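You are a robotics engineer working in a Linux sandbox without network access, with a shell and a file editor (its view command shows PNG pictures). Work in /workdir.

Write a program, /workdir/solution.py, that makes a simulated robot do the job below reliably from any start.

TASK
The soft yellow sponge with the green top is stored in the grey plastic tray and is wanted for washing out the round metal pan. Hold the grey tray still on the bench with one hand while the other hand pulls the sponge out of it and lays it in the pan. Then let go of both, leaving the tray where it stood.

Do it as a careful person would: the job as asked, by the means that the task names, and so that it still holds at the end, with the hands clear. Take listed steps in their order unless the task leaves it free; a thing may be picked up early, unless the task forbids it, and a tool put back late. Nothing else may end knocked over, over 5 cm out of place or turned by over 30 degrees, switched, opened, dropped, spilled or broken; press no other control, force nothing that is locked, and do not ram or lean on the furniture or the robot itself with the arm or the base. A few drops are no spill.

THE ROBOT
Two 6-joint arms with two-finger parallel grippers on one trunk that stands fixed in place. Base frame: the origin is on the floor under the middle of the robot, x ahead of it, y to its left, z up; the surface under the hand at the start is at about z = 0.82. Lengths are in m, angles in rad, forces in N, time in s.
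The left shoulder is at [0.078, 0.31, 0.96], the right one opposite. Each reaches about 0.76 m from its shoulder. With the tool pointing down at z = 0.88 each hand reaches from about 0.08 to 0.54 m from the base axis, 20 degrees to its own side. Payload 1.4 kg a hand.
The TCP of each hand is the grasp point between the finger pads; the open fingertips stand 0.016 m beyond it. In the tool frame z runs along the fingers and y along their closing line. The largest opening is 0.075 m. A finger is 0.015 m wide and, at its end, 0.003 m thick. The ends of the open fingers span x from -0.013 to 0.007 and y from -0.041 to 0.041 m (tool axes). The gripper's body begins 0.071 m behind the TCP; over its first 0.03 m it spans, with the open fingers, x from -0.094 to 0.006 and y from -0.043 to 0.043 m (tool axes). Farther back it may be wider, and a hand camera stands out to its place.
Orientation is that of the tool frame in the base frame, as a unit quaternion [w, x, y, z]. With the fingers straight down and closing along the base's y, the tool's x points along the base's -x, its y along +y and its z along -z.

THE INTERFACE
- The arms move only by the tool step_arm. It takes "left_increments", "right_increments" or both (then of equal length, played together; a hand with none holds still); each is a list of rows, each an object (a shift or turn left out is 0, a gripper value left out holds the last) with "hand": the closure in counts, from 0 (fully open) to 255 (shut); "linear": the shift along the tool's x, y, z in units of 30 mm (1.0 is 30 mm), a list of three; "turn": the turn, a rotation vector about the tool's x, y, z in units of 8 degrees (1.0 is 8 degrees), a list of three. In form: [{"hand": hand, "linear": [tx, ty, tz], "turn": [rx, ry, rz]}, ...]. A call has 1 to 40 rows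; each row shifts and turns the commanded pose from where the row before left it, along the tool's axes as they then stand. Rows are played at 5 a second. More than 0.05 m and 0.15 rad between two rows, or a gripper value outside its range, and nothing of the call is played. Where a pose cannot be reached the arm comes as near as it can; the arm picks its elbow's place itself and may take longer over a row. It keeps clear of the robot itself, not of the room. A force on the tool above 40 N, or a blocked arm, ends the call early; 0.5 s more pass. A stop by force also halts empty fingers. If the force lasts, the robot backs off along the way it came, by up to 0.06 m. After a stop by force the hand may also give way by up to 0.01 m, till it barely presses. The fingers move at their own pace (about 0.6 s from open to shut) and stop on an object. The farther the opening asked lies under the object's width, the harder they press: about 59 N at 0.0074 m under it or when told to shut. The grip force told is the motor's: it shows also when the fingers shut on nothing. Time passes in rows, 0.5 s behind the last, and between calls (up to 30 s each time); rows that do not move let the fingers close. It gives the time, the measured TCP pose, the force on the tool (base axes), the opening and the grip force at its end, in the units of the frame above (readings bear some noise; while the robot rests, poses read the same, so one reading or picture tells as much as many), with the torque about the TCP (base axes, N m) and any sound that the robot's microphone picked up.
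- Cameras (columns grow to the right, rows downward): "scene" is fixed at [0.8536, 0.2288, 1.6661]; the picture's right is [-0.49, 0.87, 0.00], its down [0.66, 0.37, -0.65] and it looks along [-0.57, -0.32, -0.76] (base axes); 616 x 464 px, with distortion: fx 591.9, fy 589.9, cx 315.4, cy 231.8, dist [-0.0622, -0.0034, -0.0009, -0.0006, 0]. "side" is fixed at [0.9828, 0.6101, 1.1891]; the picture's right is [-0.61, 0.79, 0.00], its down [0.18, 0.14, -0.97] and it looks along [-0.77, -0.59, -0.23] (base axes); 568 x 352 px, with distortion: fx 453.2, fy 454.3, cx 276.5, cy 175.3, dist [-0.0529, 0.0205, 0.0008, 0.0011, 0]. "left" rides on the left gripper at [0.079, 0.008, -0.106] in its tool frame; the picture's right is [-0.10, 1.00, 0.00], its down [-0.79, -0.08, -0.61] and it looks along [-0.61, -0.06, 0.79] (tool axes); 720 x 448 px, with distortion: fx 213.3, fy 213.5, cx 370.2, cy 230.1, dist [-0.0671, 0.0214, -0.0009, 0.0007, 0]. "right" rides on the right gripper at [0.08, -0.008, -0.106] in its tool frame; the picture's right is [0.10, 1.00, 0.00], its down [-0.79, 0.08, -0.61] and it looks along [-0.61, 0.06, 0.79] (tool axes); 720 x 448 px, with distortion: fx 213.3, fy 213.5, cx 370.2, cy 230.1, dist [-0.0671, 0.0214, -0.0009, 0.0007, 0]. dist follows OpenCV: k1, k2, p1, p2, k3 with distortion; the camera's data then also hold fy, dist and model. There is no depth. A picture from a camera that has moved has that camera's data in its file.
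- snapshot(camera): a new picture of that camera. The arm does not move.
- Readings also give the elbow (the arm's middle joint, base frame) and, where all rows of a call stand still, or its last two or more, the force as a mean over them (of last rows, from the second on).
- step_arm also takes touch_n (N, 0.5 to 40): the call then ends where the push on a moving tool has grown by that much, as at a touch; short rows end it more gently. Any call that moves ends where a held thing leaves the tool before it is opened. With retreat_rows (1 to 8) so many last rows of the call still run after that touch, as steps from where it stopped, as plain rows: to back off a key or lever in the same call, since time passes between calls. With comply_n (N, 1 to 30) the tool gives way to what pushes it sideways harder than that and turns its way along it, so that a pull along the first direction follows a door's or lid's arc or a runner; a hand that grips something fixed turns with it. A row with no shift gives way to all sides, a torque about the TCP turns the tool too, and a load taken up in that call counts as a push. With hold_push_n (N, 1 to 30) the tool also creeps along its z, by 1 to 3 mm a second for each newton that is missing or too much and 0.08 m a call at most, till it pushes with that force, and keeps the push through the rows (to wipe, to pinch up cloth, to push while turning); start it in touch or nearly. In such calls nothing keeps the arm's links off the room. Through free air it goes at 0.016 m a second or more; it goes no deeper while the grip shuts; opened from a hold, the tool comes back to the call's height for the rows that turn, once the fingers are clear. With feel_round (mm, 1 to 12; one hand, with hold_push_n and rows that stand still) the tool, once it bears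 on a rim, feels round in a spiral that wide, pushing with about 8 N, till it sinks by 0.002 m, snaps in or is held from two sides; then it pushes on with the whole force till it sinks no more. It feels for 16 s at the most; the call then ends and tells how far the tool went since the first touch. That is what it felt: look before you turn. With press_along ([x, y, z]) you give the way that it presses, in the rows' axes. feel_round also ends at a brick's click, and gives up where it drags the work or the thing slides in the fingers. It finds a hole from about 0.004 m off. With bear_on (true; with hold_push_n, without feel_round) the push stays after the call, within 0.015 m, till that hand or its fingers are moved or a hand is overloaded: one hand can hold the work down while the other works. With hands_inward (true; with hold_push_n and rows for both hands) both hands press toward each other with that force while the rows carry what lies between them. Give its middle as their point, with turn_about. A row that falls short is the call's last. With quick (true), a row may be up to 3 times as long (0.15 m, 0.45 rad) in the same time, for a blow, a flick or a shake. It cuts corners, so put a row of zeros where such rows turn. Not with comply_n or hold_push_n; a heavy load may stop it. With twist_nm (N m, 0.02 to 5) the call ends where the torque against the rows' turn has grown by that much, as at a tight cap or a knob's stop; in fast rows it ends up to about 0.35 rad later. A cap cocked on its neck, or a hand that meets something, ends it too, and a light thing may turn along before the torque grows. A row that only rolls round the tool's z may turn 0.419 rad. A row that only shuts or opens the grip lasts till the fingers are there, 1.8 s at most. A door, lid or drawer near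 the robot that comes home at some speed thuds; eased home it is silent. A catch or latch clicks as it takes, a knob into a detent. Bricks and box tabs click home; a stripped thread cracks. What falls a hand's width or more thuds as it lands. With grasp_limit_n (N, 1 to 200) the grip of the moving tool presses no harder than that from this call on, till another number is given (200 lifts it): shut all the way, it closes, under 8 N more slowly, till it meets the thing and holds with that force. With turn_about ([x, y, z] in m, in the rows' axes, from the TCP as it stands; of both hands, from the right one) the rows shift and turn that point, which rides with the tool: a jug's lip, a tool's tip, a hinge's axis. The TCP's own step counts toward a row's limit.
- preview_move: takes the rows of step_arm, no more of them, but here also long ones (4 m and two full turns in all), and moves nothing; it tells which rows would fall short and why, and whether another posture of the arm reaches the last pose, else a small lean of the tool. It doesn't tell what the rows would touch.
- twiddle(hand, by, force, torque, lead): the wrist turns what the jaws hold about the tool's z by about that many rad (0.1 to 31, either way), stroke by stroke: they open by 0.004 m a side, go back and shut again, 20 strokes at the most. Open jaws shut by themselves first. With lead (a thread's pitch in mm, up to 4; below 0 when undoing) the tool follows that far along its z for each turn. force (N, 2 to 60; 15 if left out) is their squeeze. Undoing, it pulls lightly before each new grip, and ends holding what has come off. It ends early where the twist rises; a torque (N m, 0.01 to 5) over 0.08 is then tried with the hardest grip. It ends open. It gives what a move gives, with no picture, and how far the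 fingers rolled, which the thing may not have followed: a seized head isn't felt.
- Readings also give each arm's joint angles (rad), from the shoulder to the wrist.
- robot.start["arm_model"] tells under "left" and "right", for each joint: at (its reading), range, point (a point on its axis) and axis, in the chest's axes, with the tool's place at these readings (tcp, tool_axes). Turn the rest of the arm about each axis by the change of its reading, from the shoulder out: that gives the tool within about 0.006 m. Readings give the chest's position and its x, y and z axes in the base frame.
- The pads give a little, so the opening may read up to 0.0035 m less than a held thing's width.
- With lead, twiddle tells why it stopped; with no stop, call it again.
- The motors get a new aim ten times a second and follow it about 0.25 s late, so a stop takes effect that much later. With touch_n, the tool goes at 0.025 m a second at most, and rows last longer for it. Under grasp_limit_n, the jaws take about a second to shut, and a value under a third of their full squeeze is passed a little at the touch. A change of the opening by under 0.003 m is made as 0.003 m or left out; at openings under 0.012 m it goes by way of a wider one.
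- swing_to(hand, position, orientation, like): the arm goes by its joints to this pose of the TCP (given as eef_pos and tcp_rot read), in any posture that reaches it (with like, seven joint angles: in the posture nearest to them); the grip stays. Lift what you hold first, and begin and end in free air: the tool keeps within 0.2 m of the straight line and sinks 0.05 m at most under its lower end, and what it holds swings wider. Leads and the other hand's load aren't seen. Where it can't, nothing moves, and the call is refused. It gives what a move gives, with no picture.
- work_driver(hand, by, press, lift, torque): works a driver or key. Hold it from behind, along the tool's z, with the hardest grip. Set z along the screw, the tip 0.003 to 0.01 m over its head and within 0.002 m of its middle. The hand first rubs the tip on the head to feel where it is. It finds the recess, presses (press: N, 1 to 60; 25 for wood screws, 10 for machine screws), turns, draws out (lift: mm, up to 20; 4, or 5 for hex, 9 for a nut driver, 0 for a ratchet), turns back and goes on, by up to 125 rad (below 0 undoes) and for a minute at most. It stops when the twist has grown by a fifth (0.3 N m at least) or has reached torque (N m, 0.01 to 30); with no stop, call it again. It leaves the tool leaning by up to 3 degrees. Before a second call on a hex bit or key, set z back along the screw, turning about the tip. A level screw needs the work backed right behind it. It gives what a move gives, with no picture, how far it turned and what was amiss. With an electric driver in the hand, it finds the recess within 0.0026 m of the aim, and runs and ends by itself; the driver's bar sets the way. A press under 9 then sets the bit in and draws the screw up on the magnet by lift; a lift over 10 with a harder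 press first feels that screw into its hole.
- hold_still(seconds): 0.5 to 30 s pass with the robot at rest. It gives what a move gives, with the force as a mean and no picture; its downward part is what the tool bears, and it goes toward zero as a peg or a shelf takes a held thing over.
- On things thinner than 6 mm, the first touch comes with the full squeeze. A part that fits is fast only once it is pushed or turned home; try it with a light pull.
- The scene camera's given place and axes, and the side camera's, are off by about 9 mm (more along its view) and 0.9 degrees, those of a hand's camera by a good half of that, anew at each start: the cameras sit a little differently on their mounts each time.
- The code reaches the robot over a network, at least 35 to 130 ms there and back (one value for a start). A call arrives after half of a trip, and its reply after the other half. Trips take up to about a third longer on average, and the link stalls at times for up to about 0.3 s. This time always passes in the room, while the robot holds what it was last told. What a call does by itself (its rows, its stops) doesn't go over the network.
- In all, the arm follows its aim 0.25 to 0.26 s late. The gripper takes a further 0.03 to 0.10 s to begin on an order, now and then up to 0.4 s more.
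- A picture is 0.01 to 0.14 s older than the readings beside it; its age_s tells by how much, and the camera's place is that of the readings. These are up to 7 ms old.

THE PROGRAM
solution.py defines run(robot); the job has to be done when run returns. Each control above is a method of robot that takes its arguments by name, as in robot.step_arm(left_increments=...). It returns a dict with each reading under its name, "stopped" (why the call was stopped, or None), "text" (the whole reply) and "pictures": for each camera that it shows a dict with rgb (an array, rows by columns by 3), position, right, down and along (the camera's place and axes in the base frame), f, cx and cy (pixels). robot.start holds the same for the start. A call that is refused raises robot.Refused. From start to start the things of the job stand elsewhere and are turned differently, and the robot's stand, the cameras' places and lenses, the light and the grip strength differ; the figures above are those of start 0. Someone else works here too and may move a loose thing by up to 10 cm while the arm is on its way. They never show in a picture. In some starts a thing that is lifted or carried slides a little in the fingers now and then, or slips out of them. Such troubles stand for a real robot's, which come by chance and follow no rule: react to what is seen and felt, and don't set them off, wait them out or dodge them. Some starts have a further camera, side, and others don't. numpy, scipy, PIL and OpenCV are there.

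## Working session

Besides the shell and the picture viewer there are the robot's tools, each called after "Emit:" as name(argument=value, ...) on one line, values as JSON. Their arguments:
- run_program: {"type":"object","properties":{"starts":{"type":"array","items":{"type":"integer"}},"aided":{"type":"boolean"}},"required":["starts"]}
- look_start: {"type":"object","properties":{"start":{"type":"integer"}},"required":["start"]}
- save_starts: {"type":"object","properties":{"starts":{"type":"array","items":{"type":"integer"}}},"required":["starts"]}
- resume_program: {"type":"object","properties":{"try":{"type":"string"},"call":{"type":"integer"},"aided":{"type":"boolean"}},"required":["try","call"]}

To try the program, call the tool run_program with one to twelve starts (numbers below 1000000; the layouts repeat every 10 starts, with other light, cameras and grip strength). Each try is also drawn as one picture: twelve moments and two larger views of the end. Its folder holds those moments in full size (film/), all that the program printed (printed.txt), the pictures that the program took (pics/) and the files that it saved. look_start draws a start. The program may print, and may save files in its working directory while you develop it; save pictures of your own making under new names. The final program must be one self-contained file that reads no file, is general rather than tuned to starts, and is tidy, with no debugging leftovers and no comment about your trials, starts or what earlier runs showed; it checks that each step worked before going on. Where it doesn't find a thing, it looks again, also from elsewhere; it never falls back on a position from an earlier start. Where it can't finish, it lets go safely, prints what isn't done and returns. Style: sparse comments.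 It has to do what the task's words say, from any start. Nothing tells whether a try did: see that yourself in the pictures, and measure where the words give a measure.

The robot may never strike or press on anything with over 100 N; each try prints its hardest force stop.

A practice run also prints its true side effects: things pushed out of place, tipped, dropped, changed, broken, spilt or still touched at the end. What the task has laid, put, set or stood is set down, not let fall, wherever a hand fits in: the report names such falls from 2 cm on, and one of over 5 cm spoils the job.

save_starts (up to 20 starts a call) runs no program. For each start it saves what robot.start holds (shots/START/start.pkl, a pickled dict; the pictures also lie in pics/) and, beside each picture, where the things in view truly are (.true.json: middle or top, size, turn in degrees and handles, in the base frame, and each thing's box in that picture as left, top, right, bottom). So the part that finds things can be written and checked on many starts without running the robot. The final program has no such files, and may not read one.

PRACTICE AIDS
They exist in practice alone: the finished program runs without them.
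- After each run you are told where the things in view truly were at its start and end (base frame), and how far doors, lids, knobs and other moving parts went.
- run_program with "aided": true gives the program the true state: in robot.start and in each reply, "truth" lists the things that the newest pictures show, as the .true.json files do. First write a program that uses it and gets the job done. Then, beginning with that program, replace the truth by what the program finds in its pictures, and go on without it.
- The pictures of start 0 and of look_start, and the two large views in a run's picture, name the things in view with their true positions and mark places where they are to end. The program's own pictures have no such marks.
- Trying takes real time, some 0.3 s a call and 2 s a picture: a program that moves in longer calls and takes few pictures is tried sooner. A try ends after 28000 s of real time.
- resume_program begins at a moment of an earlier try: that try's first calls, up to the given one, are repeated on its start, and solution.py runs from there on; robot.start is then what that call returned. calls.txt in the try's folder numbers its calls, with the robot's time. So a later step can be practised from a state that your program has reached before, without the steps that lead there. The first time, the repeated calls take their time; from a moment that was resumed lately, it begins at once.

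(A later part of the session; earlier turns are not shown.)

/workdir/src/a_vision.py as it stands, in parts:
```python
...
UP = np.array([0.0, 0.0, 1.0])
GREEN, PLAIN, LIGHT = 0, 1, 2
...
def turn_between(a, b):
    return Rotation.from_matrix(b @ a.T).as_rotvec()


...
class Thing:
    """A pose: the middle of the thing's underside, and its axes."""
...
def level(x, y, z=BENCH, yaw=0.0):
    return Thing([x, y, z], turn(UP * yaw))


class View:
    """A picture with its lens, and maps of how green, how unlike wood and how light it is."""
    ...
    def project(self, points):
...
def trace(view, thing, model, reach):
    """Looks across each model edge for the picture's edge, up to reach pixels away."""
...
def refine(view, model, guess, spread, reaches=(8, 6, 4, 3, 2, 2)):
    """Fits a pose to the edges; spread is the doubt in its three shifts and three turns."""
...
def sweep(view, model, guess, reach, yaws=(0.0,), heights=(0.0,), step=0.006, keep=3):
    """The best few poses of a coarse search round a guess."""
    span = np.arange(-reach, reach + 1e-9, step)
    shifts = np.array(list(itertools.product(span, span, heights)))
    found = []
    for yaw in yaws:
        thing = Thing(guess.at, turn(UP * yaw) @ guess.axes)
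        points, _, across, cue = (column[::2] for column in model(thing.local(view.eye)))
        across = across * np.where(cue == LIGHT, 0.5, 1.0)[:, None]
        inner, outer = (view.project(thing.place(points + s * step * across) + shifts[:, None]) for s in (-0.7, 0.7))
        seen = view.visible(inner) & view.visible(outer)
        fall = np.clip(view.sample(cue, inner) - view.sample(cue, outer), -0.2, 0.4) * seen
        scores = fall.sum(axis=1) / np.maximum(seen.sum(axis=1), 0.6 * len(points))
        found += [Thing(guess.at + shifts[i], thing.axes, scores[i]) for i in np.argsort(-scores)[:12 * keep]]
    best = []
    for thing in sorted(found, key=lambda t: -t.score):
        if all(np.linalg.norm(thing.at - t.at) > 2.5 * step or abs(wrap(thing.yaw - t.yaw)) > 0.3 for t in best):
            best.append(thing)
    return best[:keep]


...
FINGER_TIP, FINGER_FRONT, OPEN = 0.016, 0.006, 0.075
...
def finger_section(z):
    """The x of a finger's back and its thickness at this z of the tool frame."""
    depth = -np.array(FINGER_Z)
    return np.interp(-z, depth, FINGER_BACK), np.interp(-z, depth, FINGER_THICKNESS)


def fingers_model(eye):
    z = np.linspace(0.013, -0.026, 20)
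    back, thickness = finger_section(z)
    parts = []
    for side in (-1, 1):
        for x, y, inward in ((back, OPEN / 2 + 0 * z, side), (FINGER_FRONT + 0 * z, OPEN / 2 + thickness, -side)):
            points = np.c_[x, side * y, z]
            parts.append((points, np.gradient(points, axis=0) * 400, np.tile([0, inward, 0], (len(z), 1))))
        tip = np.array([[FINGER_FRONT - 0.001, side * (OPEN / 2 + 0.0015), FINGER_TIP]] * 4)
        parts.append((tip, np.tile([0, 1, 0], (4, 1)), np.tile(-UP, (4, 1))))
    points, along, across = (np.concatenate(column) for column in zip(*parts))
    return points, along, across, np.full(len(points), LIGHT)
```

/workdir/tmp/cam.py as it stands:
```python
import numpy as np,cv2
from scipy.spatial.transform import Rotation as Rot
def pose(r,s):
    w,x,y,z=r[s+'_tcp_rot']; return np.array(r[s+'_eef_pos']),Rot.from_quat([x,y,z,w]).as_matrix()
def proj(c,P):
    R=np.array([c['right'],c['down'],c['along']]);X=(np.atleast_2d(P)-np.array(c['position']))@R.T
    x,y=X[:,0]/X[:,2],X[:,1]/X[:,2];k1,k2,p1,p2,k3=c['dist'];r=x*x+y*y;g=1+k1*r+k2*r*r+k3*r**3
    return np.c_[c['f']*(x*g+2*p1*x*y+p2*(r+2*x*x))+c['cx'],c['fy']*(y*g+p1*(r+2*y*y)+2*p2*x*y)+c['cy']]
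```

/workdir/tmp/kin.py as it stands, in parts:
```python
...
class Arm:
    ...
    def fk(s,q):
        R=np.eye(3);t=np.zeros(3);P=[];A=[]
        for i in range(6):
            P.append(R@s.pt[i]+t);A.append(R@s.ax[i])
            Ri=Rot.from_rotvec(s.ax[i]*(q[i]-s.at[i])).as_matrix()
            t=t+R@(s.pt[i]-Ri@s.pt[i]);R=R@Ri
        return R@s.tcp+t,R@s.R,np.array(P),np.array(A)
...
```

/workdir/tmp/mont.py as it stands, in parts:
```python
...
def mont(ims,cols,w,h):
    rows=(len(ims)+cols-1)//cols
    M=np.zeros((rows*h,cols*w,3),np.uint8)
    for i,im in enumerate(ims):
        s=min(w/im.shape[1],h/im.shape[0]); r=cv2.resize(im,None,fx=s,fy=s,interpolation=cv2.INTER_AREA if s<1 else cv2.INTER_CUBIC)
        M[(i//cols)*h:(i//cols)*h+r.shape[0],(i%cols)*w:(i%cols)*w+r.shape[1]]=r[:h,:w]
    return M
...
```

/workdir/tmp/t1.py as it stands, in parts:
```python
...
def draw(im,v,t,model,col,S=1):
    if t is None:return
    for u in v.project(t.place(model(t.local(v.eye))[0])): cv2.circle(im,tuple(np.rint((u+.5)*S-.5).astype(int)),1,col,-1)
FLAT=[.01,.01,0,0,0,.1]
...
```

View /workdir/tmp/m1.png

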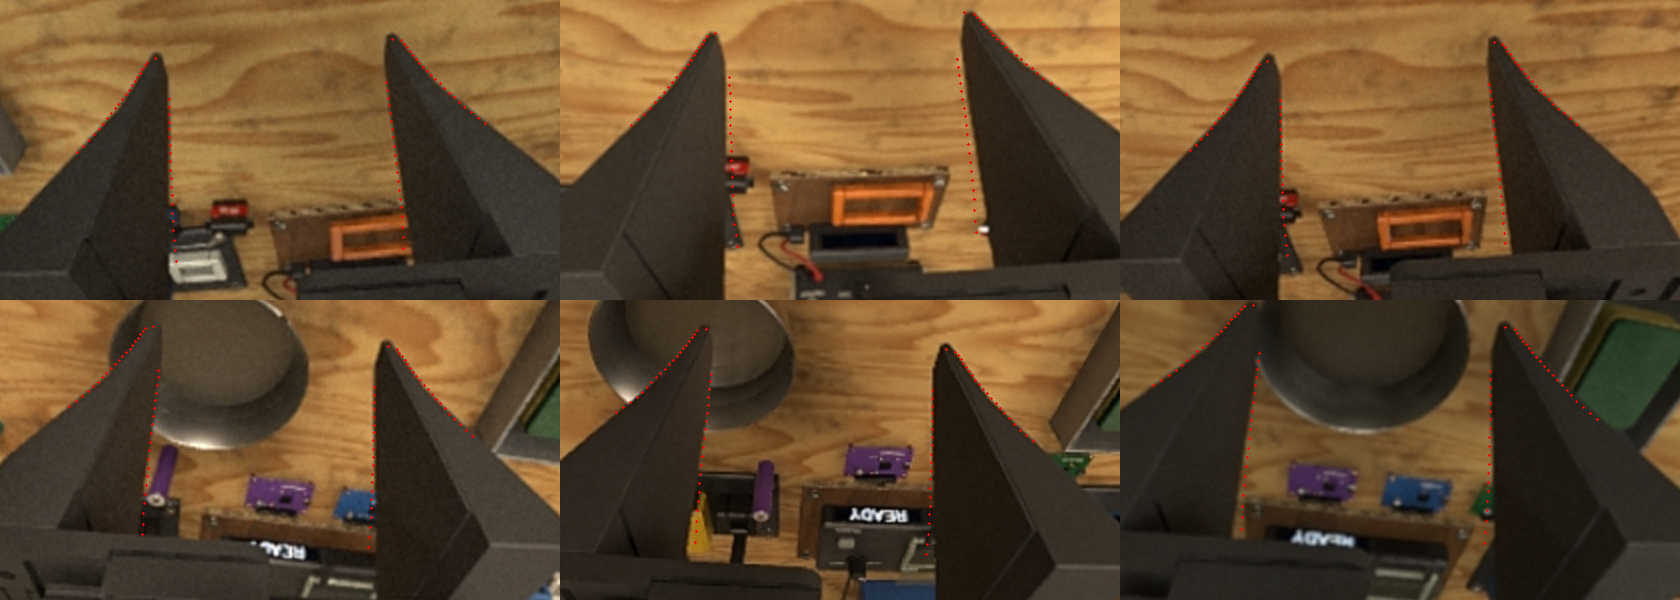

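```bash
cd /workdir; python3 - <<'E'
s=open('src/a_vision.py').read()
i=s.index('def fingers_model')
s=s[:i]+'''# The open fingers' outline as their camera sees it: z, and the y of the inner and the outer edge.
FINGER_OUTLINE = np.array([[-0.026, 0.0375, 0.0505], [-0.013, 0.0375, 0.0465], [0.0, 0.0375, 0.043], [0.013, 0.0375, 0.041]])
TIPX = [0.006]


def fingers_model(eye):
    z = np.linspace(0.013, -0.026, 20)
    inner, outer = (np.interp(z, FINGER_OUTLINE[:, 0], FINGER_OUTLINE[:, k]) for k in (1, 2))
    parts = []
    for side in (-1, 1):
        for x, y, inward in ((finger_section(z)[0], inner, side), (FINGER_FRONT + 0 * z, outer, -side)):
            points = np.c_[x, side * y, z]
            parts.append((points, np.gradient(points, axis=0) * 400, np.tile([0, inward, 0], (len(z), 1))))
        tip = np.array([[TIPX[0], side * (OPEN / 2 + 0.0015), FINGER_TIP]] * 6)
        parts.append((tip, np.tile([0, 1, 0], (6, 1)), np.tile(-UP, (6, 1))))
    points, along, across = (np.concatenate(column) for column in zip(*parts))
    return points, along, across, np.full(len(points), LIGHT)
'''
s=s.replace("across = across * np.where(cue == LIGHT, 0.5, 1.0)[:, None]\n        ","across = across * np.where(cue == LIGHT, 0.5, 1.0)[:, None]\n        ")
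open('src/a_vision.py','w').write(s)
E
cat > tmp/t6.py <<'E'
from t2 import *
import a_vision as A
V=[]
for side in('left','right'):
  for i in range(20):
    s=pickle.load(open(f'shots/{i}/start.pkl','rb'));V.append((View(s['pictures'][side]),*pose(s,side),s['pictures'][side]['rgb']))
SP=[.004]*3+[.007]*3
def fit(v,p,R):
    return max([refine(v,fingers_model,g,SP,(4,3,2,2)) for g in sweep(v,fingers_model,Thing(p,R),0.012,heights=np.arange(-.012,.0121,.003),step=.003,keep=4)],key=lambda t:t.score)
T=[fit(*x[:3]) for x in V]
for it in range(12):
    X=np.array([np.r_[R.T@(t.at-p)*1000,t.score*10] for t,(v,p,R,_) in zip(T,V)]);m=X[:,:3].mean(0)/1000
    offs=[]
    for t,(v,p,R,_) in zip(T,V):
        *_,off,st,seen=trace(v,Thing(t.at-0.4*R@(m*[1,0,1]),t.axes),fingers_model,5);offs.append(np.where(st>.8,off,np.nan))
    o=np.nanmedian(offs,0);o=(o[:46]+o[46:])/2;z=np.linspace(0.013, -0.026, 20)
    B=np.array([np.interp(z,A.FINGER_OUTLINE[:,0],e) for e in np.eye(4)]).T
    A.FINGER_OUTLINE[:,1]+=np.linalg.lstsq(B,o[:20],rcond=None)[0]*.0006
    A.FINGER_OUTLINE[:,2]-=np.linalg.lstsq(B,o[20:40],rcond=None)[0]*.0006
    A.TIPX[0]-=o[40]*.0006
    T=[fit(*x[:3]) for x in V] if it%4==3 else [refine(x[0],fingers_model,t,SP,(4,3,2,2)) for t,x in zip(T,V)]
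    if it%3==2:print(X[:20].mean(0),X[20:].mean(0),X.std(0),X[:,3].min(),np.abs(o).max())
print(np.round(A.FINGER_OUTLINE,4).tolist(),A.TIPX)
print(X.T)
ims=[]
for k in np.argsort(X[:,3])[:6]:
    im=cv2.resize(V[k][3][...,::-1],None,fx=2,fy=2,interpolation=cv2.INTER_CUBIC);draw(im,V[k][0],T[k],fingers_model,(0,0,255),2);ims.append(im[350:650,480:1040])
cv2.imwrite('tmp/m1.png',mont(ims,3,560,300))
E
python3 tmp/t6.py
```

```text
[-0.6 -0.7 -1.6  9.7] [ 0.9  0.2 -2.2  8.4] [4.7 3.6 4.8 0.8] 7.2720541929656815 0.7019381767213033
[-0.7 -0.7 -0.5  9.8] [ 0.8  0.3 -1.   8.4] [4.8 3.6 4.9 0.8] 7.361831245732644 0.40014255156012357
[-0.7 -0.8 -0.   9.8] [ 0.8  0.2 -0.7  8.4] [4.7 3.7 4.8 0.8] 7.4483425051905385 0.3456329190380413
[-0.7 -0.7  0.1  9.8] [ 0.8  0.3 -0.4  8.4] [4.8 3.7 4.9 0.8] 7.400129873790596 0.33588493421598986
[[-0.026, 0.0403, 0.0501], [-0.013, 0.039, 0.0446], [0.0, 0.0382, 0.0422], [0.013, 0.0382, 0.0399]] [np.float64(0.004714570005305797)]
[[ -2.3   9.5  -6.4  -5.6  10.1  -0.8  -3.    8.1  -1.1  -1.7  -3.4   0.5  -3.3   0.4   2.5  -9.4  -2.1  -3.2  -1.7  -2.1   0.2   2.   10.5  -0.3 -10.7   6.1   3.9   1.3  -2.6   0.3  -5.5  -1.4
    2.5   2.3  -5.    4.6   2.2   1.6   5.2  -1.9]
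 [  3.8   6.7  -0.9   2.9  -9.1   0.8  -0.5  -0.8  -3.3  -0.6  -0.3  -3.8  -4.9   1.9  -8.2   9.4  -4.4  -2.2   1.7  -2.7   2.8   2.5  -1.2   1.3  -2.5   1.5   2.9  -0.3  -4.    2.   -0.4  -1.1
    3.4  -5.5   5.2  -1.7  -2.8   1.7   0.7   0.8]
 [ -3.1  -9.7   1.9   5.5   0.3  -5.3  11.1 -12.1  -1.9   1.2   0.2   3.2   6.2   3.3  -3.5   3.5   0.2  -0.9   4.3  -2.6   2.1  -2.9  -5.3   9.2   8.8  -2.6  -1.8  -4.    2.1   1.9  -4.9   0.8
    0.2  -8.9  -3.9  -1.4  -5.6   1.5   2.1   4. ]
 [  9.8   9.4   9.6   9.7   9.8   9.8   9.9   9.5  10.    9.8   9.7   9.7   9.9   9.7   9.5  10.   10.    9.6  10.    9.9   7.5   9.    9.3   8.1   7.6   7.4   8.5   8.5   9.1   9.3   9.2   8.2
    9.    7.8   7.7   7.7   8.8   8.6   8.1   8.4]]
```

View /workdir/tmp/m1.png

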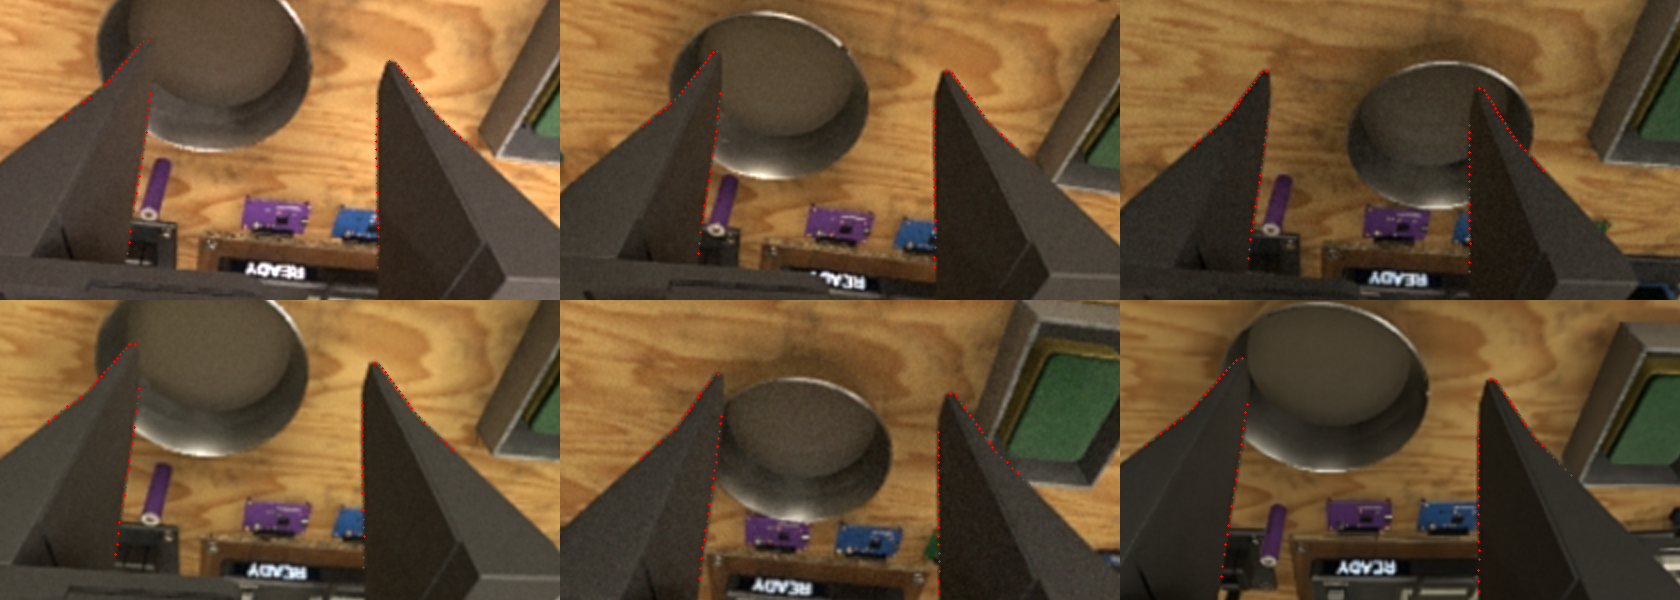

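```bash
cd /workdir; cat > tmp/t7.py <<'E'
from t2 import *
from kin import Arm
s0=pickle.load(open('shots/0/start.pkl','rb'))
for run in sys.argv[1:]:
    print(run);last={}
    for e in pickle.load(open(run+'/log.pkl','rb')):
        if e['cam']=='scene':continue
        s=e['cam'];p,R=pose(e['r'],s);A=Arm(s0,s);q=np.array(e['r'][s+'_joint angles'])[A.k];pp,RR,P,AX=A.fk(q)
        J=np.vstack([np.cross(AX,pp-P).T,AX.T]);cp,cR=e['cmd'][s]
        if s in last and (s=='right' or '13' in run):print(s[0],'moved',(q-last[s])*1000//1,'lag',np.round(np.linalg.solve(J,np.r_[cp-p,turn_between(R,cR)])*1000),'fkerr',(pp-p)*1000,'F',e['r'][s+'_contact_force'])
        last[s]=q
E
python3 tmp/t7.py runs/004_start{0,4,13} | sed 's/\. / /g; s/\.\]/]/g'
```

```text
runs/004_start0
r moved [ 374  223 -107 -543  278  281] lag [  4  13 -10  -6   9   9] fkerr [-0.5  0.1 -0 ] F [-3.5, -4.0, -2.5]
r moved [  98  302 -339  -10  110   72] lag [ 2 10  0  1  9  6] fkerr [-0.1 -0.2 -0.2] F [-3.1, -6.6, -2.1]
r moved [  0   3  78 -74   0   0] lag [  2   2  10 -11   9   5] fkerr [ 0.1 -0.2 -0.4] F [0.7, 1.7, 1.2]
r moved [-11 -36 104 -47   0 -11] lag [ -6 -24   8 -10   0  -0] fkerr [-0  -0.4 -0.3] F [2.8, 5.9, 1.0]
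r moved [  21   66 -159   60   10   23] lag [  4  15 -13  13   5   3] fkerr [-0.6  0.1  0 ] F [-4.7, -10.0, -3.0]
r moved [ 24 -60 139 -36   6  21] lag [  2 -19   3  -5   6   7] fkerr [-0   0.2  0.2] F [4.4, 5.8, 1.0]
r moved [ -60  114 -262  175 -107  -31] lag [ -6  12 -10  10  -9  -2] fkerr [-0.2  0.2 -0.7] F [-4.5, -6.2, -1.7]
r moved [ -40 -103  126   -8  -16  -38] lag [ -5 -16   6  -4  -8  -0] fkerr [-0.2 -0.2  0.1] F [3.6, 5.4, 1.5]
r moved [-405 -474  693 -295 -181 -364] lag [ -3 -11   8  -7  -9  -3] fkerr [ 0.1  0.3 -0.1] F [2.8, 2.7, 1.3]
r moved [-220  -63  163 -110 -104 -194] lag [ -5 -15   7  -5  -9  -4] fkerr [-0.2 -0.4 -0.4] F [3.4, 1.5, -0.6]
runs/004_start4
r moved [ 496   -3  171 -660  220  420] lag [  1  -4  22 -15   4   1] fkerr [-0.1  0.1 -0.1] F [0.5, -0.5, 1.5]
r moved [ 144  221 -121 -133  123  109] lag [ 2  8 -7  0  6  4] fkerr [-0.1  0.4 -0.2] F [-3.2, -3.8, -0.4]
r moved [  0  12  46 -72   0   0] lag [ 2  9  9 -5  6  2] fkerr [-0.2  0.4 -0.3] F [0.2, -0.3, 1.1]
r moved [-22 -19  63 -24  -5 -16] lag [ -3 -15   5  -5  -2  -4] fkerr [-0.1  0.1  0.1] F [2.7, 4.5, 0.6]
r moved [ 36  44 -87  23  12  31] lag [ 2 11 -7 12  5  0] fkerr [-0.1 -0.3 -0.2] F [-3.1, -3.6, -0.3]
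r moved [ 21 -45  84  -5   9  17] lag [  4 -18  11  -6   8   5] fkerr [-0.1  0  -0.7] F [2.8, 3.5, 0.1]
r moved [ -66   84 -175  142 -101  -37] lag [-4 10 -9  7 -8 -0] fkerr [-0.3 -0.2 -0.3] F [-4.0, -2.9, -0.8]
r moved [-55 -76  47  21 -24 -47] lag [-3 -9 -2 15 -6 -2] fkerr [-0.3 -0.1 -0.4] F [2.3, 2.3, -0.5]
r moved [-286  -40   55  -43 -131 -254] lag [-2 -3 -8  0 -9 -3] fkerr [-0.6 -0.2 -0.4] F [0.2, 0.1, -1.2]
r moved [-207  -49  139 -100  -99 -184] lag [ -2 -14  11  -7  -8  -3] fkerr [0  0.3 0.1] F [3.6, 1.8, 0.1]
runs/004_start13
l moved [ 931   67   12 -387  128  903] lag [  3  11 -10  -4   7   3] fkerr [ 0   0.2 -0.5] F [-3.0, 3.3, -1.6]
l moved [  63 -174  418 -477  131   10] lag [ 2 -8  7 -6  8 -1] fkerr [ 0.1 -0.2 -0.5] F [4.1, -2.0, 2.3]
l moved [  68 -127  331 -436  145  -19] lag [  5  -6   5 -12  10 -11] fkerr [-0  -0.5 -0.2] F [2.9, -1.4, 1.1]
l moved [-27 -25  20 -10 -11 -32] lag [ -7  -7   7 -12  -5  -7] fkerr [ 0.5 -0.2  0.2] F [2.3, -2.9, 0.9]
l moved [ 69  44 -29   2  41  46] lag [  2   5 -18   6   5   4] fkerr [ 0.3 -0.6  0.6] F [-2.5, 3.2, -0.6]
l moved [-67  16 -16 -19 -41 -46] lag [ -2   8 -16  -1  -4  -2] fkerr [ 0.1 -0.4  0.2] F [-3.5, 1.0, 0.0]
l moved [ 23 -65 -21  96  10  12] lag [  4  -7 -14  12   7   8] fkerr [-0.2 -0.2 -0 ] F [0.6, 1.0, -2.7]
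l moved [-655  -91 -214  555 -462 -457] lag [ -0  14 -17   8  -3  -4] fkerr [ 0.3 -0.2 -0.1] F [-3.3, -1.3, -2.5]
r moved [ 293  306 -236 -548  254  217] lag [  3   6  -2 -10   5  -0] fkerr [-0.3 -0.3  0 ] F [-3.9, -4.2, -2.6]
r moved [ 107  278 -314  -11  110   77] lag [  3  18 -14  -2   7   4] fkerr [ 0.2 -0.1 -0.1] F [-5.2, -6.3, -1.7]
r moved [  2   0  63 -73   0   1] lag [  1  11  15 -14   6   1] fkerr [-0.2 -0.2 -0.4] F [0.8, 0.7, 1.6]
r moved [-13 -34 121 -61  -1 -13] lag [ -8 -18  -0  -3  -4  -6] fkerr [-0.1 -0.8 -0.7] F [1.4, 1.4, -0.8]
r moved [  23   75 -186   79   10   21] lag [ 2 13 -0  6  2  4] fkerr [-0.1 -0.5 -0.4] F [-2.3, -3.5, -0.9]
r moved [ 22 -62 160 -53   6  18] lag [  0 -32  21 -15   3   3] fkerr [0.1 0.4 0 ] F [3.5, 4.6, -0.5]
r moved [ -62  151 -346  239 -103  -21] lag [ -3  -5  21 -13  -8  -6] fkerr [ 0.5 -0.5  0.2] F [-3.3, -3.9, -0.4]
r moved [ -37 -113  150  -32  -17  -35] lag [ -7 -24  27 -15  -9 -10] fkerr [-0.1 -0.4  0.1] F [4.5, 6.3, 2.4]
r moved [-280 -579  851 -321 -124 -254] lag [ -2 -11  11  -8  -8  -6] fkerr [-0.2 -0.4 -0.6] F [4.4, 2.8, 1.5]
r moved [-222  -76  171 -112 -107 -193] lag [ -7 -16  14  -8  -9 -10] fkerr [-0.1 -0.2  0 ] F [3.9, 1.5, 0.5]
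```

```bash
cd /workdir; python3 - <<'E'
s=open('src/a_vision.py').read()
i=s.index('FINGER_OUTLINE = ');j=s.index('def fingers_model')
s=s[:i]+'''FINGER_OUTLINE = np.array([[-0.026, 0.0403, 0.0501], [-0.013, 0.0390, 0.0446],
                           [0.0, 0.0382, 0.0422], [0.013, 0.0382, 0.0399]])


'''+s[j:].replace('TIPX[0]','0.0047')
open('src/a_vision.py','w').write(s)
E
cat > tmp/t8.py <<'E'
from t2 import *
ims=[]
for i in (8,13,17):
    s=pickle.load(open(f'shots/{i}/start.pkl','rb'));T={o['name']:np.array(o['centre']) for o in json.load(open(f'shots/{i}/pics/000_scene.true.json'))['things']}
    v=View(s['pictures']['scene'])
    for sp in (FLAT,[.01,.01,.02,0,0,.1]):
        t=max([refine(v,tray_model,g,sp,(4,3,2,2)) for g in sweep(v,tray_model,level(*T['parts tray'][:2]),0.03)],key=lambda t:t.score);print(t.score,t.at*1000)
    u=v.project(t.at+[0,0,.02]).astype(int);S=3
    for im in (v.rgb[...,::-1].astype(np.uint8),cv2.cvtColor(np.clip(v.cues[1]*180,0,255).astype(np.uint8),8)):
        im=cv2.resize(im,None,fx=S,fy=S,interpolation=cv2.INTER_CUBIC);draw(im,v,t,tray_model,(0,0,255),S);ims.append(im[(u[1]-65)*S:(u[1]+65)*S,(u[0]-75)*S:(u[0]+75)*S])
cv2.imwrite('tmp/m1.png',mont(ims[::2]+ims[1::2],3,450,390))
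E
python3 tmp/t8.py
```

```text
0.3304307553831259 [387.4  82.  820. ]
0.7251973037463214 [363.3  89.1 782.5]
0.48807709918116826 [443.5 106.8 820. ]
1.0 [438.2  93.9 792.5]
0.4910482321920513 [408.1  36.6 820. ]
0.9611597507305885 [394.7  20.5 799.1]
```

View /workdir/tmp/m1.png

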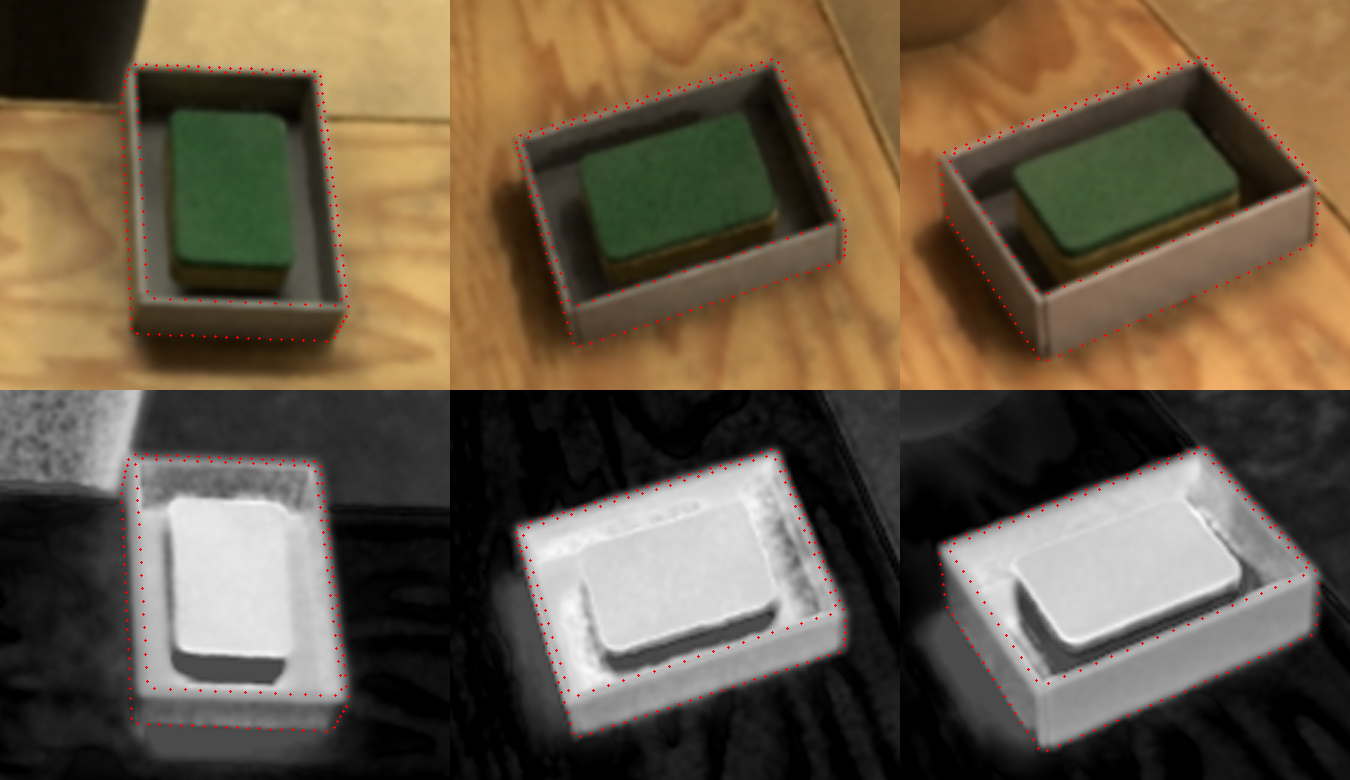

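```bash
cd /workdir; ls; ls src tmp runs; cat src/a_vision.py
```

```text
pics
runs
shots
solution.py
src
start0
tmp
runs:
002_start0
003_start0
003_start1
004_start0
004_start13
004_start4

src:
a_vision.py

tmp:
cam.py
err.pkl
g.py
kin.py
m1.png
m2.png
mont.py
search.py
search2.py
src
t1.py
t2.py
t3.py
t4.py
t5.py
t6.py
t7.py
t8.py
v.py
z.py
import itertools

import cv2
import numpy as np
from scipy.spatial.transform import Rotation

BENCH = 0.82
TRAY = np.array([0.075, 0.055])
TRAY_RIM, TRAY_WALL, TRAY_FLOOR = 0.040, 0.003, 0.004
SPONGE = np.array([0.047, 0.0325])
SPONGE_HEIGHT, SPONGE_CORNER, SCOURER = 0.032, 0.008, 0.0065
PAN_RADIUS, PAN_RIM, PAN_FLOOR = 0.074, 0.050, 0.003
UP = np.array([0.0, 0.0, 1.0])
GREEN, PLAIN, LIGHT = 0, 1, 2


def turn(vector):
    return Rotation.from_rotvec(vector).as_matrix()


def turn_between(a, b):
    return Rotation.from_matrix(b @ a.T).as_rotvec()


def wrap(angle, period=np.pi):
    return (angle + period / 2) % period - period / 2


class Thing:
    """A pose: the middle of the thing's underside, and its axes."""

    def __init__(self, at, axes, score=0.0):
        self.at, self.axes, self.score = np.array(at, float), axes, score

    @property
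    def yaw(self):
        return wrap(np.arctan2(self.axes[1, 0], self.axes[0, 0]))

    def place(self, points):
        return np.asarray(points) @ self.axes.T + self.at

    def local(self, points):
        return (np.asarray(points) - self.at) @ self.axes


def level(x, y, z=BENCH, yaw=0.0):
    return Thing([x, y, z], turn(UP * yaw))


class View:
    """A picture with its lens, and maps of how green, how unlike wood and how light it is."""

    def __init__(self, picture):
        self.eye = np.array(picture["position"], float)
        self.axes = Rotation.from_matrix([picture[k] for k in ("right", "down", "along")]).as_matrix()
        self.focal = np.array([picture["f"], picture.get("fy", picture["f"])])
        self.centre = np.array([picture["cx"], picture["cy"]])
        self.dist = np.array(picture.get("dist", np.zeros(5)), float)
        self.rgb = cv2.GaussianBlur(picture["rgb"].astype(np.float32), (0, 0), 0.8)
        r, g, b = np.log(self.rgb + 10).transpose(2, 0, 1)
        light = (r + g + b) / 3
        warm = (r - b > np.percentile(r - b, 65)) & (r > np.percentile(r, 55))
        gr, gb = g - r - np.median((g - r)[warm]), g - b - np.median((g - b)[warm])
        light -= np.median(light[warm])
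        self.green = np.minimum(gr - 0.22, gb + 0.50)
        plain = np.clip((gr - gb) / 0.6, 0, 1) - 0.35 * np.clip(light, -1.2, 0)
        self.cues = np.stack([np.clip(self.green / 0.3, 0, 1), plain, light]).astype(np.float32)
        self.hidden = np.zeros(r.shape, np.uint8)

    def project(self, points):
        local = (np.asarray(points) - self.eye) @ self.axes.T
        depth = np.maximum(local[..., 2], 1e-3)
        x, y = np.clip(local[..., 0] / depth, -3, 3), np.clip(local[..., 1] / depth, -3, 3)
        k1, k2, p1, p2, k3 = self.dist
        r = x * x + y * y
        near = np.minimum(r, 4.0)
        gain = 1 + near * (k1 + near * (k2 + near * k3))
        u = x * gain + 2 * p1 * x * y + p2 * (r + 2 * x * x)
        v = y * gain + 2 * p2 * x * y + p1 * (r + 2 * y * y)
        return np.stack([u, v], -1) * self.focal + self.centre

    def rays(self, pixels):
        lens = np.array([[self.focal[0], 0, self.centre[0]], [0, self.focal[1], self.centre[1]], [0, 0, 1]])
        flat = cv2.undistortPoints(np.asarray(pixels, float).reshape(-1, 1, 2), lens, self.dist)[:, 0]
        return np.c_[flat, np.ones(len(flat))] @ self.axes

    def on_plane(self, pixels, z):
        rays = self.rays(pixels)
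        return self.eye + rays * ((z - self.eye[2]) / np.minimum(rays[:, 2:], -1e-3))

    def visible(self, pixels):
        h, w = self.hidden.shape
        u, v = np.rint(pixels[..., 0]).astype(int), np.rint(pixels[..., 1]).astype(int)
        inside = (u > 1) & (u < w - 2) & (v > 1) & (v < h - 2)
        return inside & (self.hidden[np.clip(v, 0, h - 1), np.clip(u, 0, w - 1)] == 0)

    def sample(self, cue, pixels):
        _, h, w = self.cues.shape
        u, v = np.clip(pixels[..., 0], 0, w - 1.001), np.clip(pixels[..., 1], 0, h - 1.001)
        i, j = v.astype(int), u.astype(int)
        a, b, c = v - i, u - j, self.cues
        return ((1 - a) * ((1 - b) * c[cue, i, j] + b * c[cue, i, j + 1])
                + a * ((1 - b) * c[cue, i + 1, j] + b * c[cue, i + 1, j + 1]))

    def hide(self, corners, margin=3):
        hull = cv2.convexHull(np.rint(self.project(corners)).astype(np.int32))
        cv2.fillConvexPoly(self.hidden, hull, 1)
        cv2.polylines(self.hidden, [hull], True, 1, 2 * margin)


def outline(half, corner, spacing):
    """Points and outward normals round a rectangle with rounded corners."""
    points, normals = [], []
    for k in range(4):
        axes = turn(UP * k * np.pi / 2)
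        a, b = (half[k % 2] - corner, half[1 - k % 2] - corner)
        n = int(round(2 * b / spacing))
        for s in ((np.arange(n) + 0.5) / max(n, 1) * 2 - 1) * b:
            points.append(axes @ [a + corner, s, 0])
            normals.append(axes[:, 0])
        n = int(round(corner * np.pi / 2 / spacing))
        for s in (np.arange(n) + 0.5) / max(n, 1) * np.pi / 2:
            normal = np.array([np.cos(s), np.sin(s), 0])
            points.append(axes @ ([a, b, 0] + corner * normal))
            normals.append(axes @ normal)
    return np.array(points), np.array(normals)


# A model lists the edges seen from an eye in the thing's frame: points, directions along
# the edges, directions across them in which the cue falls, and the cue.

def edges(points, normals, cue):
    return points, np.cross(UP, normals), normals, np.full(len(points), cue)


def facing(points, normals, eye):
    return np.sum(normals * (eye - points), axis=1) > 0


SPONGE_OUTLINE = outline(SPONGE, SPONGE_CORNER, 0.004)
TRAY_OUTLINE = outline(TRAY, 0.0, 0.006)
TRAY_INLINE = outline(TRAY - TRAY_WALL, 0.0, 0.008)
PAN_OUTLINE = outline([PAN_RADIUS] * 2, PAN_RADIUS, 0.005)


def sponge_model(eye):
    points, normals = SPONGE_OUTLINE
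    drop = SCOURER * facing(points, normals, eye)
    return edges(points + np.outer(SPONGE_HEIGHT - drop, UP), normals, GREEN)


def tray_model(eye):
    points, normals = TRAY_OUTLINE
    parts = [edges(points + np.outer(TRAY_RIM * ~facing(points, normals, eye), UP), normals, PLAIN),
             edges(TRAY_INLINE[0] + TRAY_RIM * UP, -TRAY_INLINE[1], LIGHT)]
    for sx, sy in itertools.product((-1, 1), repeat=2):
        end, side = sx * eye[0] > TRAY[0], sy * eye[1] > TRAY[1]
        if end != side:
            post = np.array([[sx * TRAY[0], sy * TRAY[1], z] for z in np.linspace(0.006, 0.034, 5)])
            across = [0, sy, 0] if end else [sx, 0, 0]
            parts.append((post, np.tile(UP, (5, 1)), np.tile(across, (5, 1)), np.full(5, PLAIN)))
    return [np.concatenate(column) for column in zip(*parts)]


def pan_model(eye):
    return edges(PAN_OUTLINE[0] + PAN_RIM * UP, PAN_OUTLINE[1], PLAIN)


def trace(view, thing, model, reach):
    """Looks across each model edge for the picture's edge, up to reach pixels away."""
    points, along, across, cue = model(thing.local(view.eye))
    pixels = view.project(thing.place(points))
    normals = (view.project(thing.place(points + 1e-4 * along)) - pixels) @ [[0, 1], [-1, 0]]
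    normals /= np.linalg.norm(normals, axis=1, keepdims=True) + 1e-12
    outward = view.project(thing.place(points + 1e-4 * across)) - pixels
    normals *= np.where(np.sum(normals * outward, axis=1, keepdims=True) < 0, -1, 1)
    steps = np.arange(-reach - 1, reach + 1.1, 0.5)
    lines = pixels[:, None] + steps[:, None] * normals[:, None]
    profile, clear = view.sample(cue[:, None], lines), view.visible(lines)
    fall = (profile[:, :-4] - profile[:, 4:]) * (clear[:, :-4] & clear[:, 4:])
    steps = steps[2:-2]
    best = np.argmax(fall * np.exp(-0.5 * (steps / reach) ** 2), axis=1)
    peak = np.maximum(fall, 0) ** 2 * (np.abs(steps - steps[best, None]) <= 1.5) + 1e-12
    offsets = peak @ steps / peak.sum(axis=1) * (fall.max(axis=1) > 0.02)
    seen = view.visible(pixels)
    strength = np.clip(fall[np.arange(len(best)), best] / 0.2, 0, 1) * seen
    return points, pixels, normals, offsets, strength, seen


def refine(view, model, guess, spread, reaches=(8, 6, 4, 3, 2, 2)):
    """Fits a pose to the edges; spread is the doubt in its three shifts and three turns."""
    def posed(change):
        return Thing(guess.at + change[:3], turn(change[3:]) @ guess.axes)

    change, spread = np.zeros(6), np.array(spread, float) + 1e-7
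    for reach in reaches:
        points, pixels, normals, offsets, strength, _ = trace(view, posed(change), model, reach)
        slopes = np.stack([np.sum((view.project(posed(change + d).place(points)) - pixels) * normals, axis=1)
                           for d in np.eye(6) * 1e-5], axis=1) / 1e-5
        step = np.zeros(6)
        for scale in (1.0, 0.5, 0.3):
            weight = 0.3 * strength ** 2 / (1 + ((offsets - slopes @ step) / (scale * reach)) ** 2) ** 2
            step = np.linalg.solve(slopes.T @ (weight[:, None] * slopes) + np.diag(spread ** -2),
                                   slopes.T @ (weight * offsets) - change / spread ** 2)
        change = change + step
    thing = posed(change)
    *_, offsets, strength, seen = trace(view, thing, model, 3)
    thing.score = np.sum(strength * (np.abs(offsets) < 1.5)) / max(seen.sum(), 0.45 * len(seen))
    return thing


def sweep(view, model, guess, reach, yaws=(0.0,), heights=(0.0,), step=0.006, keep=3):
    """The best few poses of a coarse search round a guess."""
    span = np.arange(-reach, reach + 1e-9, step)
    shifts = np.array(list(itertools.product(span, span, heights)))
    found = []
    for yaw in yaws:
        thing = Thing(guess.at, turn(UP * yaw) @ guess.axes)
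        points, _, across, cue = (column[::2] for column in model(thing.local(view.eye)))
        across = across * np.where(cue == LIGHT, 0.5, 1.0)[:, None]
        inner, outer = (view.project(thing.place(points + s * step * across) + shifts[:, None]) for s in (-0.7, 0.7))
        seen = view.visible(inner) & view.visible(outer)
        fall = np.clip(view.sample(cue, inner) - view.sample(cue, outer), -0.2, 0.4) * seen
        scores = fall.sum(axis=1) / np.maximum(seen.sum(axis=1), 0.6 * len(points))
        found += [Thing(guess.at + shifts[i], thing.axes, scores[i]) for i in np.argsort(-scores)[:12 * keep]]
    best = []
    for thing in sorted(found, key=lambda t: -t.score):
        if all(np.linalg.norm(thing.at - t.at) > 2.5 * step or abs(wrap(thing.yaw - t.yaw)) > 0.3 for t in best):
            best.append(thing)
    return best[:keep]


def green_patches(view, z):
    """Level sponge poses, with their undersides at z, for the green patches of about its size."""
    mask = cv2.morphologyEx((view.green > 0.13).astype(np.uint8), cv2.MORPH_OPEN, np.ones((3, 3)))
    patches = []
    for contour in cv2.findContours(mask, cv2.RETR_EXTERNAL, cv2.CHAIN_APPROX_NONE)[0]:
        if cv2.contourArea(contour) < 150:
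            continue
        flat = view.on_plane(contour[:, 0], z + SPONGE_HEIGHT - SCOURER / 2)[:, :2].astype(np.float32)
        (x, y), (a, b), angle = cv2.minAreaRect(flat)
        if 0.04 < max(a, b) < 0.16 and 0.025 < min(a, b) < 0.11:
            patch = level(x, y, z, wrap(np.radians(angle + 90 * (b > a))))
            patch.size = np.array([max(a, b), min(a, b)])
            patches.append(patch)
    return patches


def greenness(view, sponge):
    """The share of the sponge's top that is an even green, which tells it from circuit boards."""
    grid = np.array(list(itertools.product(np.linspace(-0.85, 0.85, 17), np.linspace(-0.8, 0.8, 11)))) * SPONGE
    pixels = view.project(sponge.place(np.c_[grid, np.full(len(grid), SPONGE_HEIGHT)]))
    seen = view.visible(pixels)
    return np.sum((view.sample(GREEN, pixels) > 0.4) & seen) / max(seen.sum(), 40)


FINGER_TIP, FINGER_FRONT, OPEN = 0.016, 0.006, 0.075
FINGER_Z = [0.016, 0.0, -0.020, -0.035, -0.047]
FINGER_BACK = [-0.008, -0.021, -0.040, -0.061, -0.096]
FINGER_THICKNESS = [0.003, 0.0055, 0.011, 0.018, 0.025]


def finger_section(z):
    """The x of a finger's back and its thickness at this z of the tool frame."""
    depth = -np.array(FINGER_Z)
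    return np.interp(-z, depth, FINGER_BACK), np.interp(-z, depth, FINGER_THICKNESS)


# The open fingers' outline as their camera sees it: z, and the y of the inner and the outer edge.
FINGER_OUTLINE = np.array([[-0.026, 0.0403, 0.0501], [-0.013, 0.0390, 0.0446],
                           [0.0, 0.0382, 0.0422], [0.013, 0.0382, 0.0399]])


def fingers_model(eye):
    z = np.linspace(0.013, -0.026, 20)
    inner, outer = (np.interp(z, FINGER_OUTLINE[:, 0], FINGER_OUTLINE[:, k]) for k in (1, 2))
    parts = []
    for side in (-1, 1):
        for x, y, inward in ((finger_section(z)[0], inner, side), (FINGER_FRONT + 0 * z, outer, -side)):
            points = np.c_[x, side * y, z]
            parts.append((points, np.gradient(points, axis=0) * 400, np.tile([0, inward, 0], (len(z), 1))))
        tip = np.array([[0.0047, side * (OPEN / 2 + 0.0015), FINGER_TIP]] * 6)
        parts.append((tip, np.tile([0, 1, 0], (6, 1)), np.tile(-UP, (6, 1))))
    points, along, across = (np.concatenate(column) for column in zip(*parts))
    return points, along, across, np.full(len(points), LIGHT)
```

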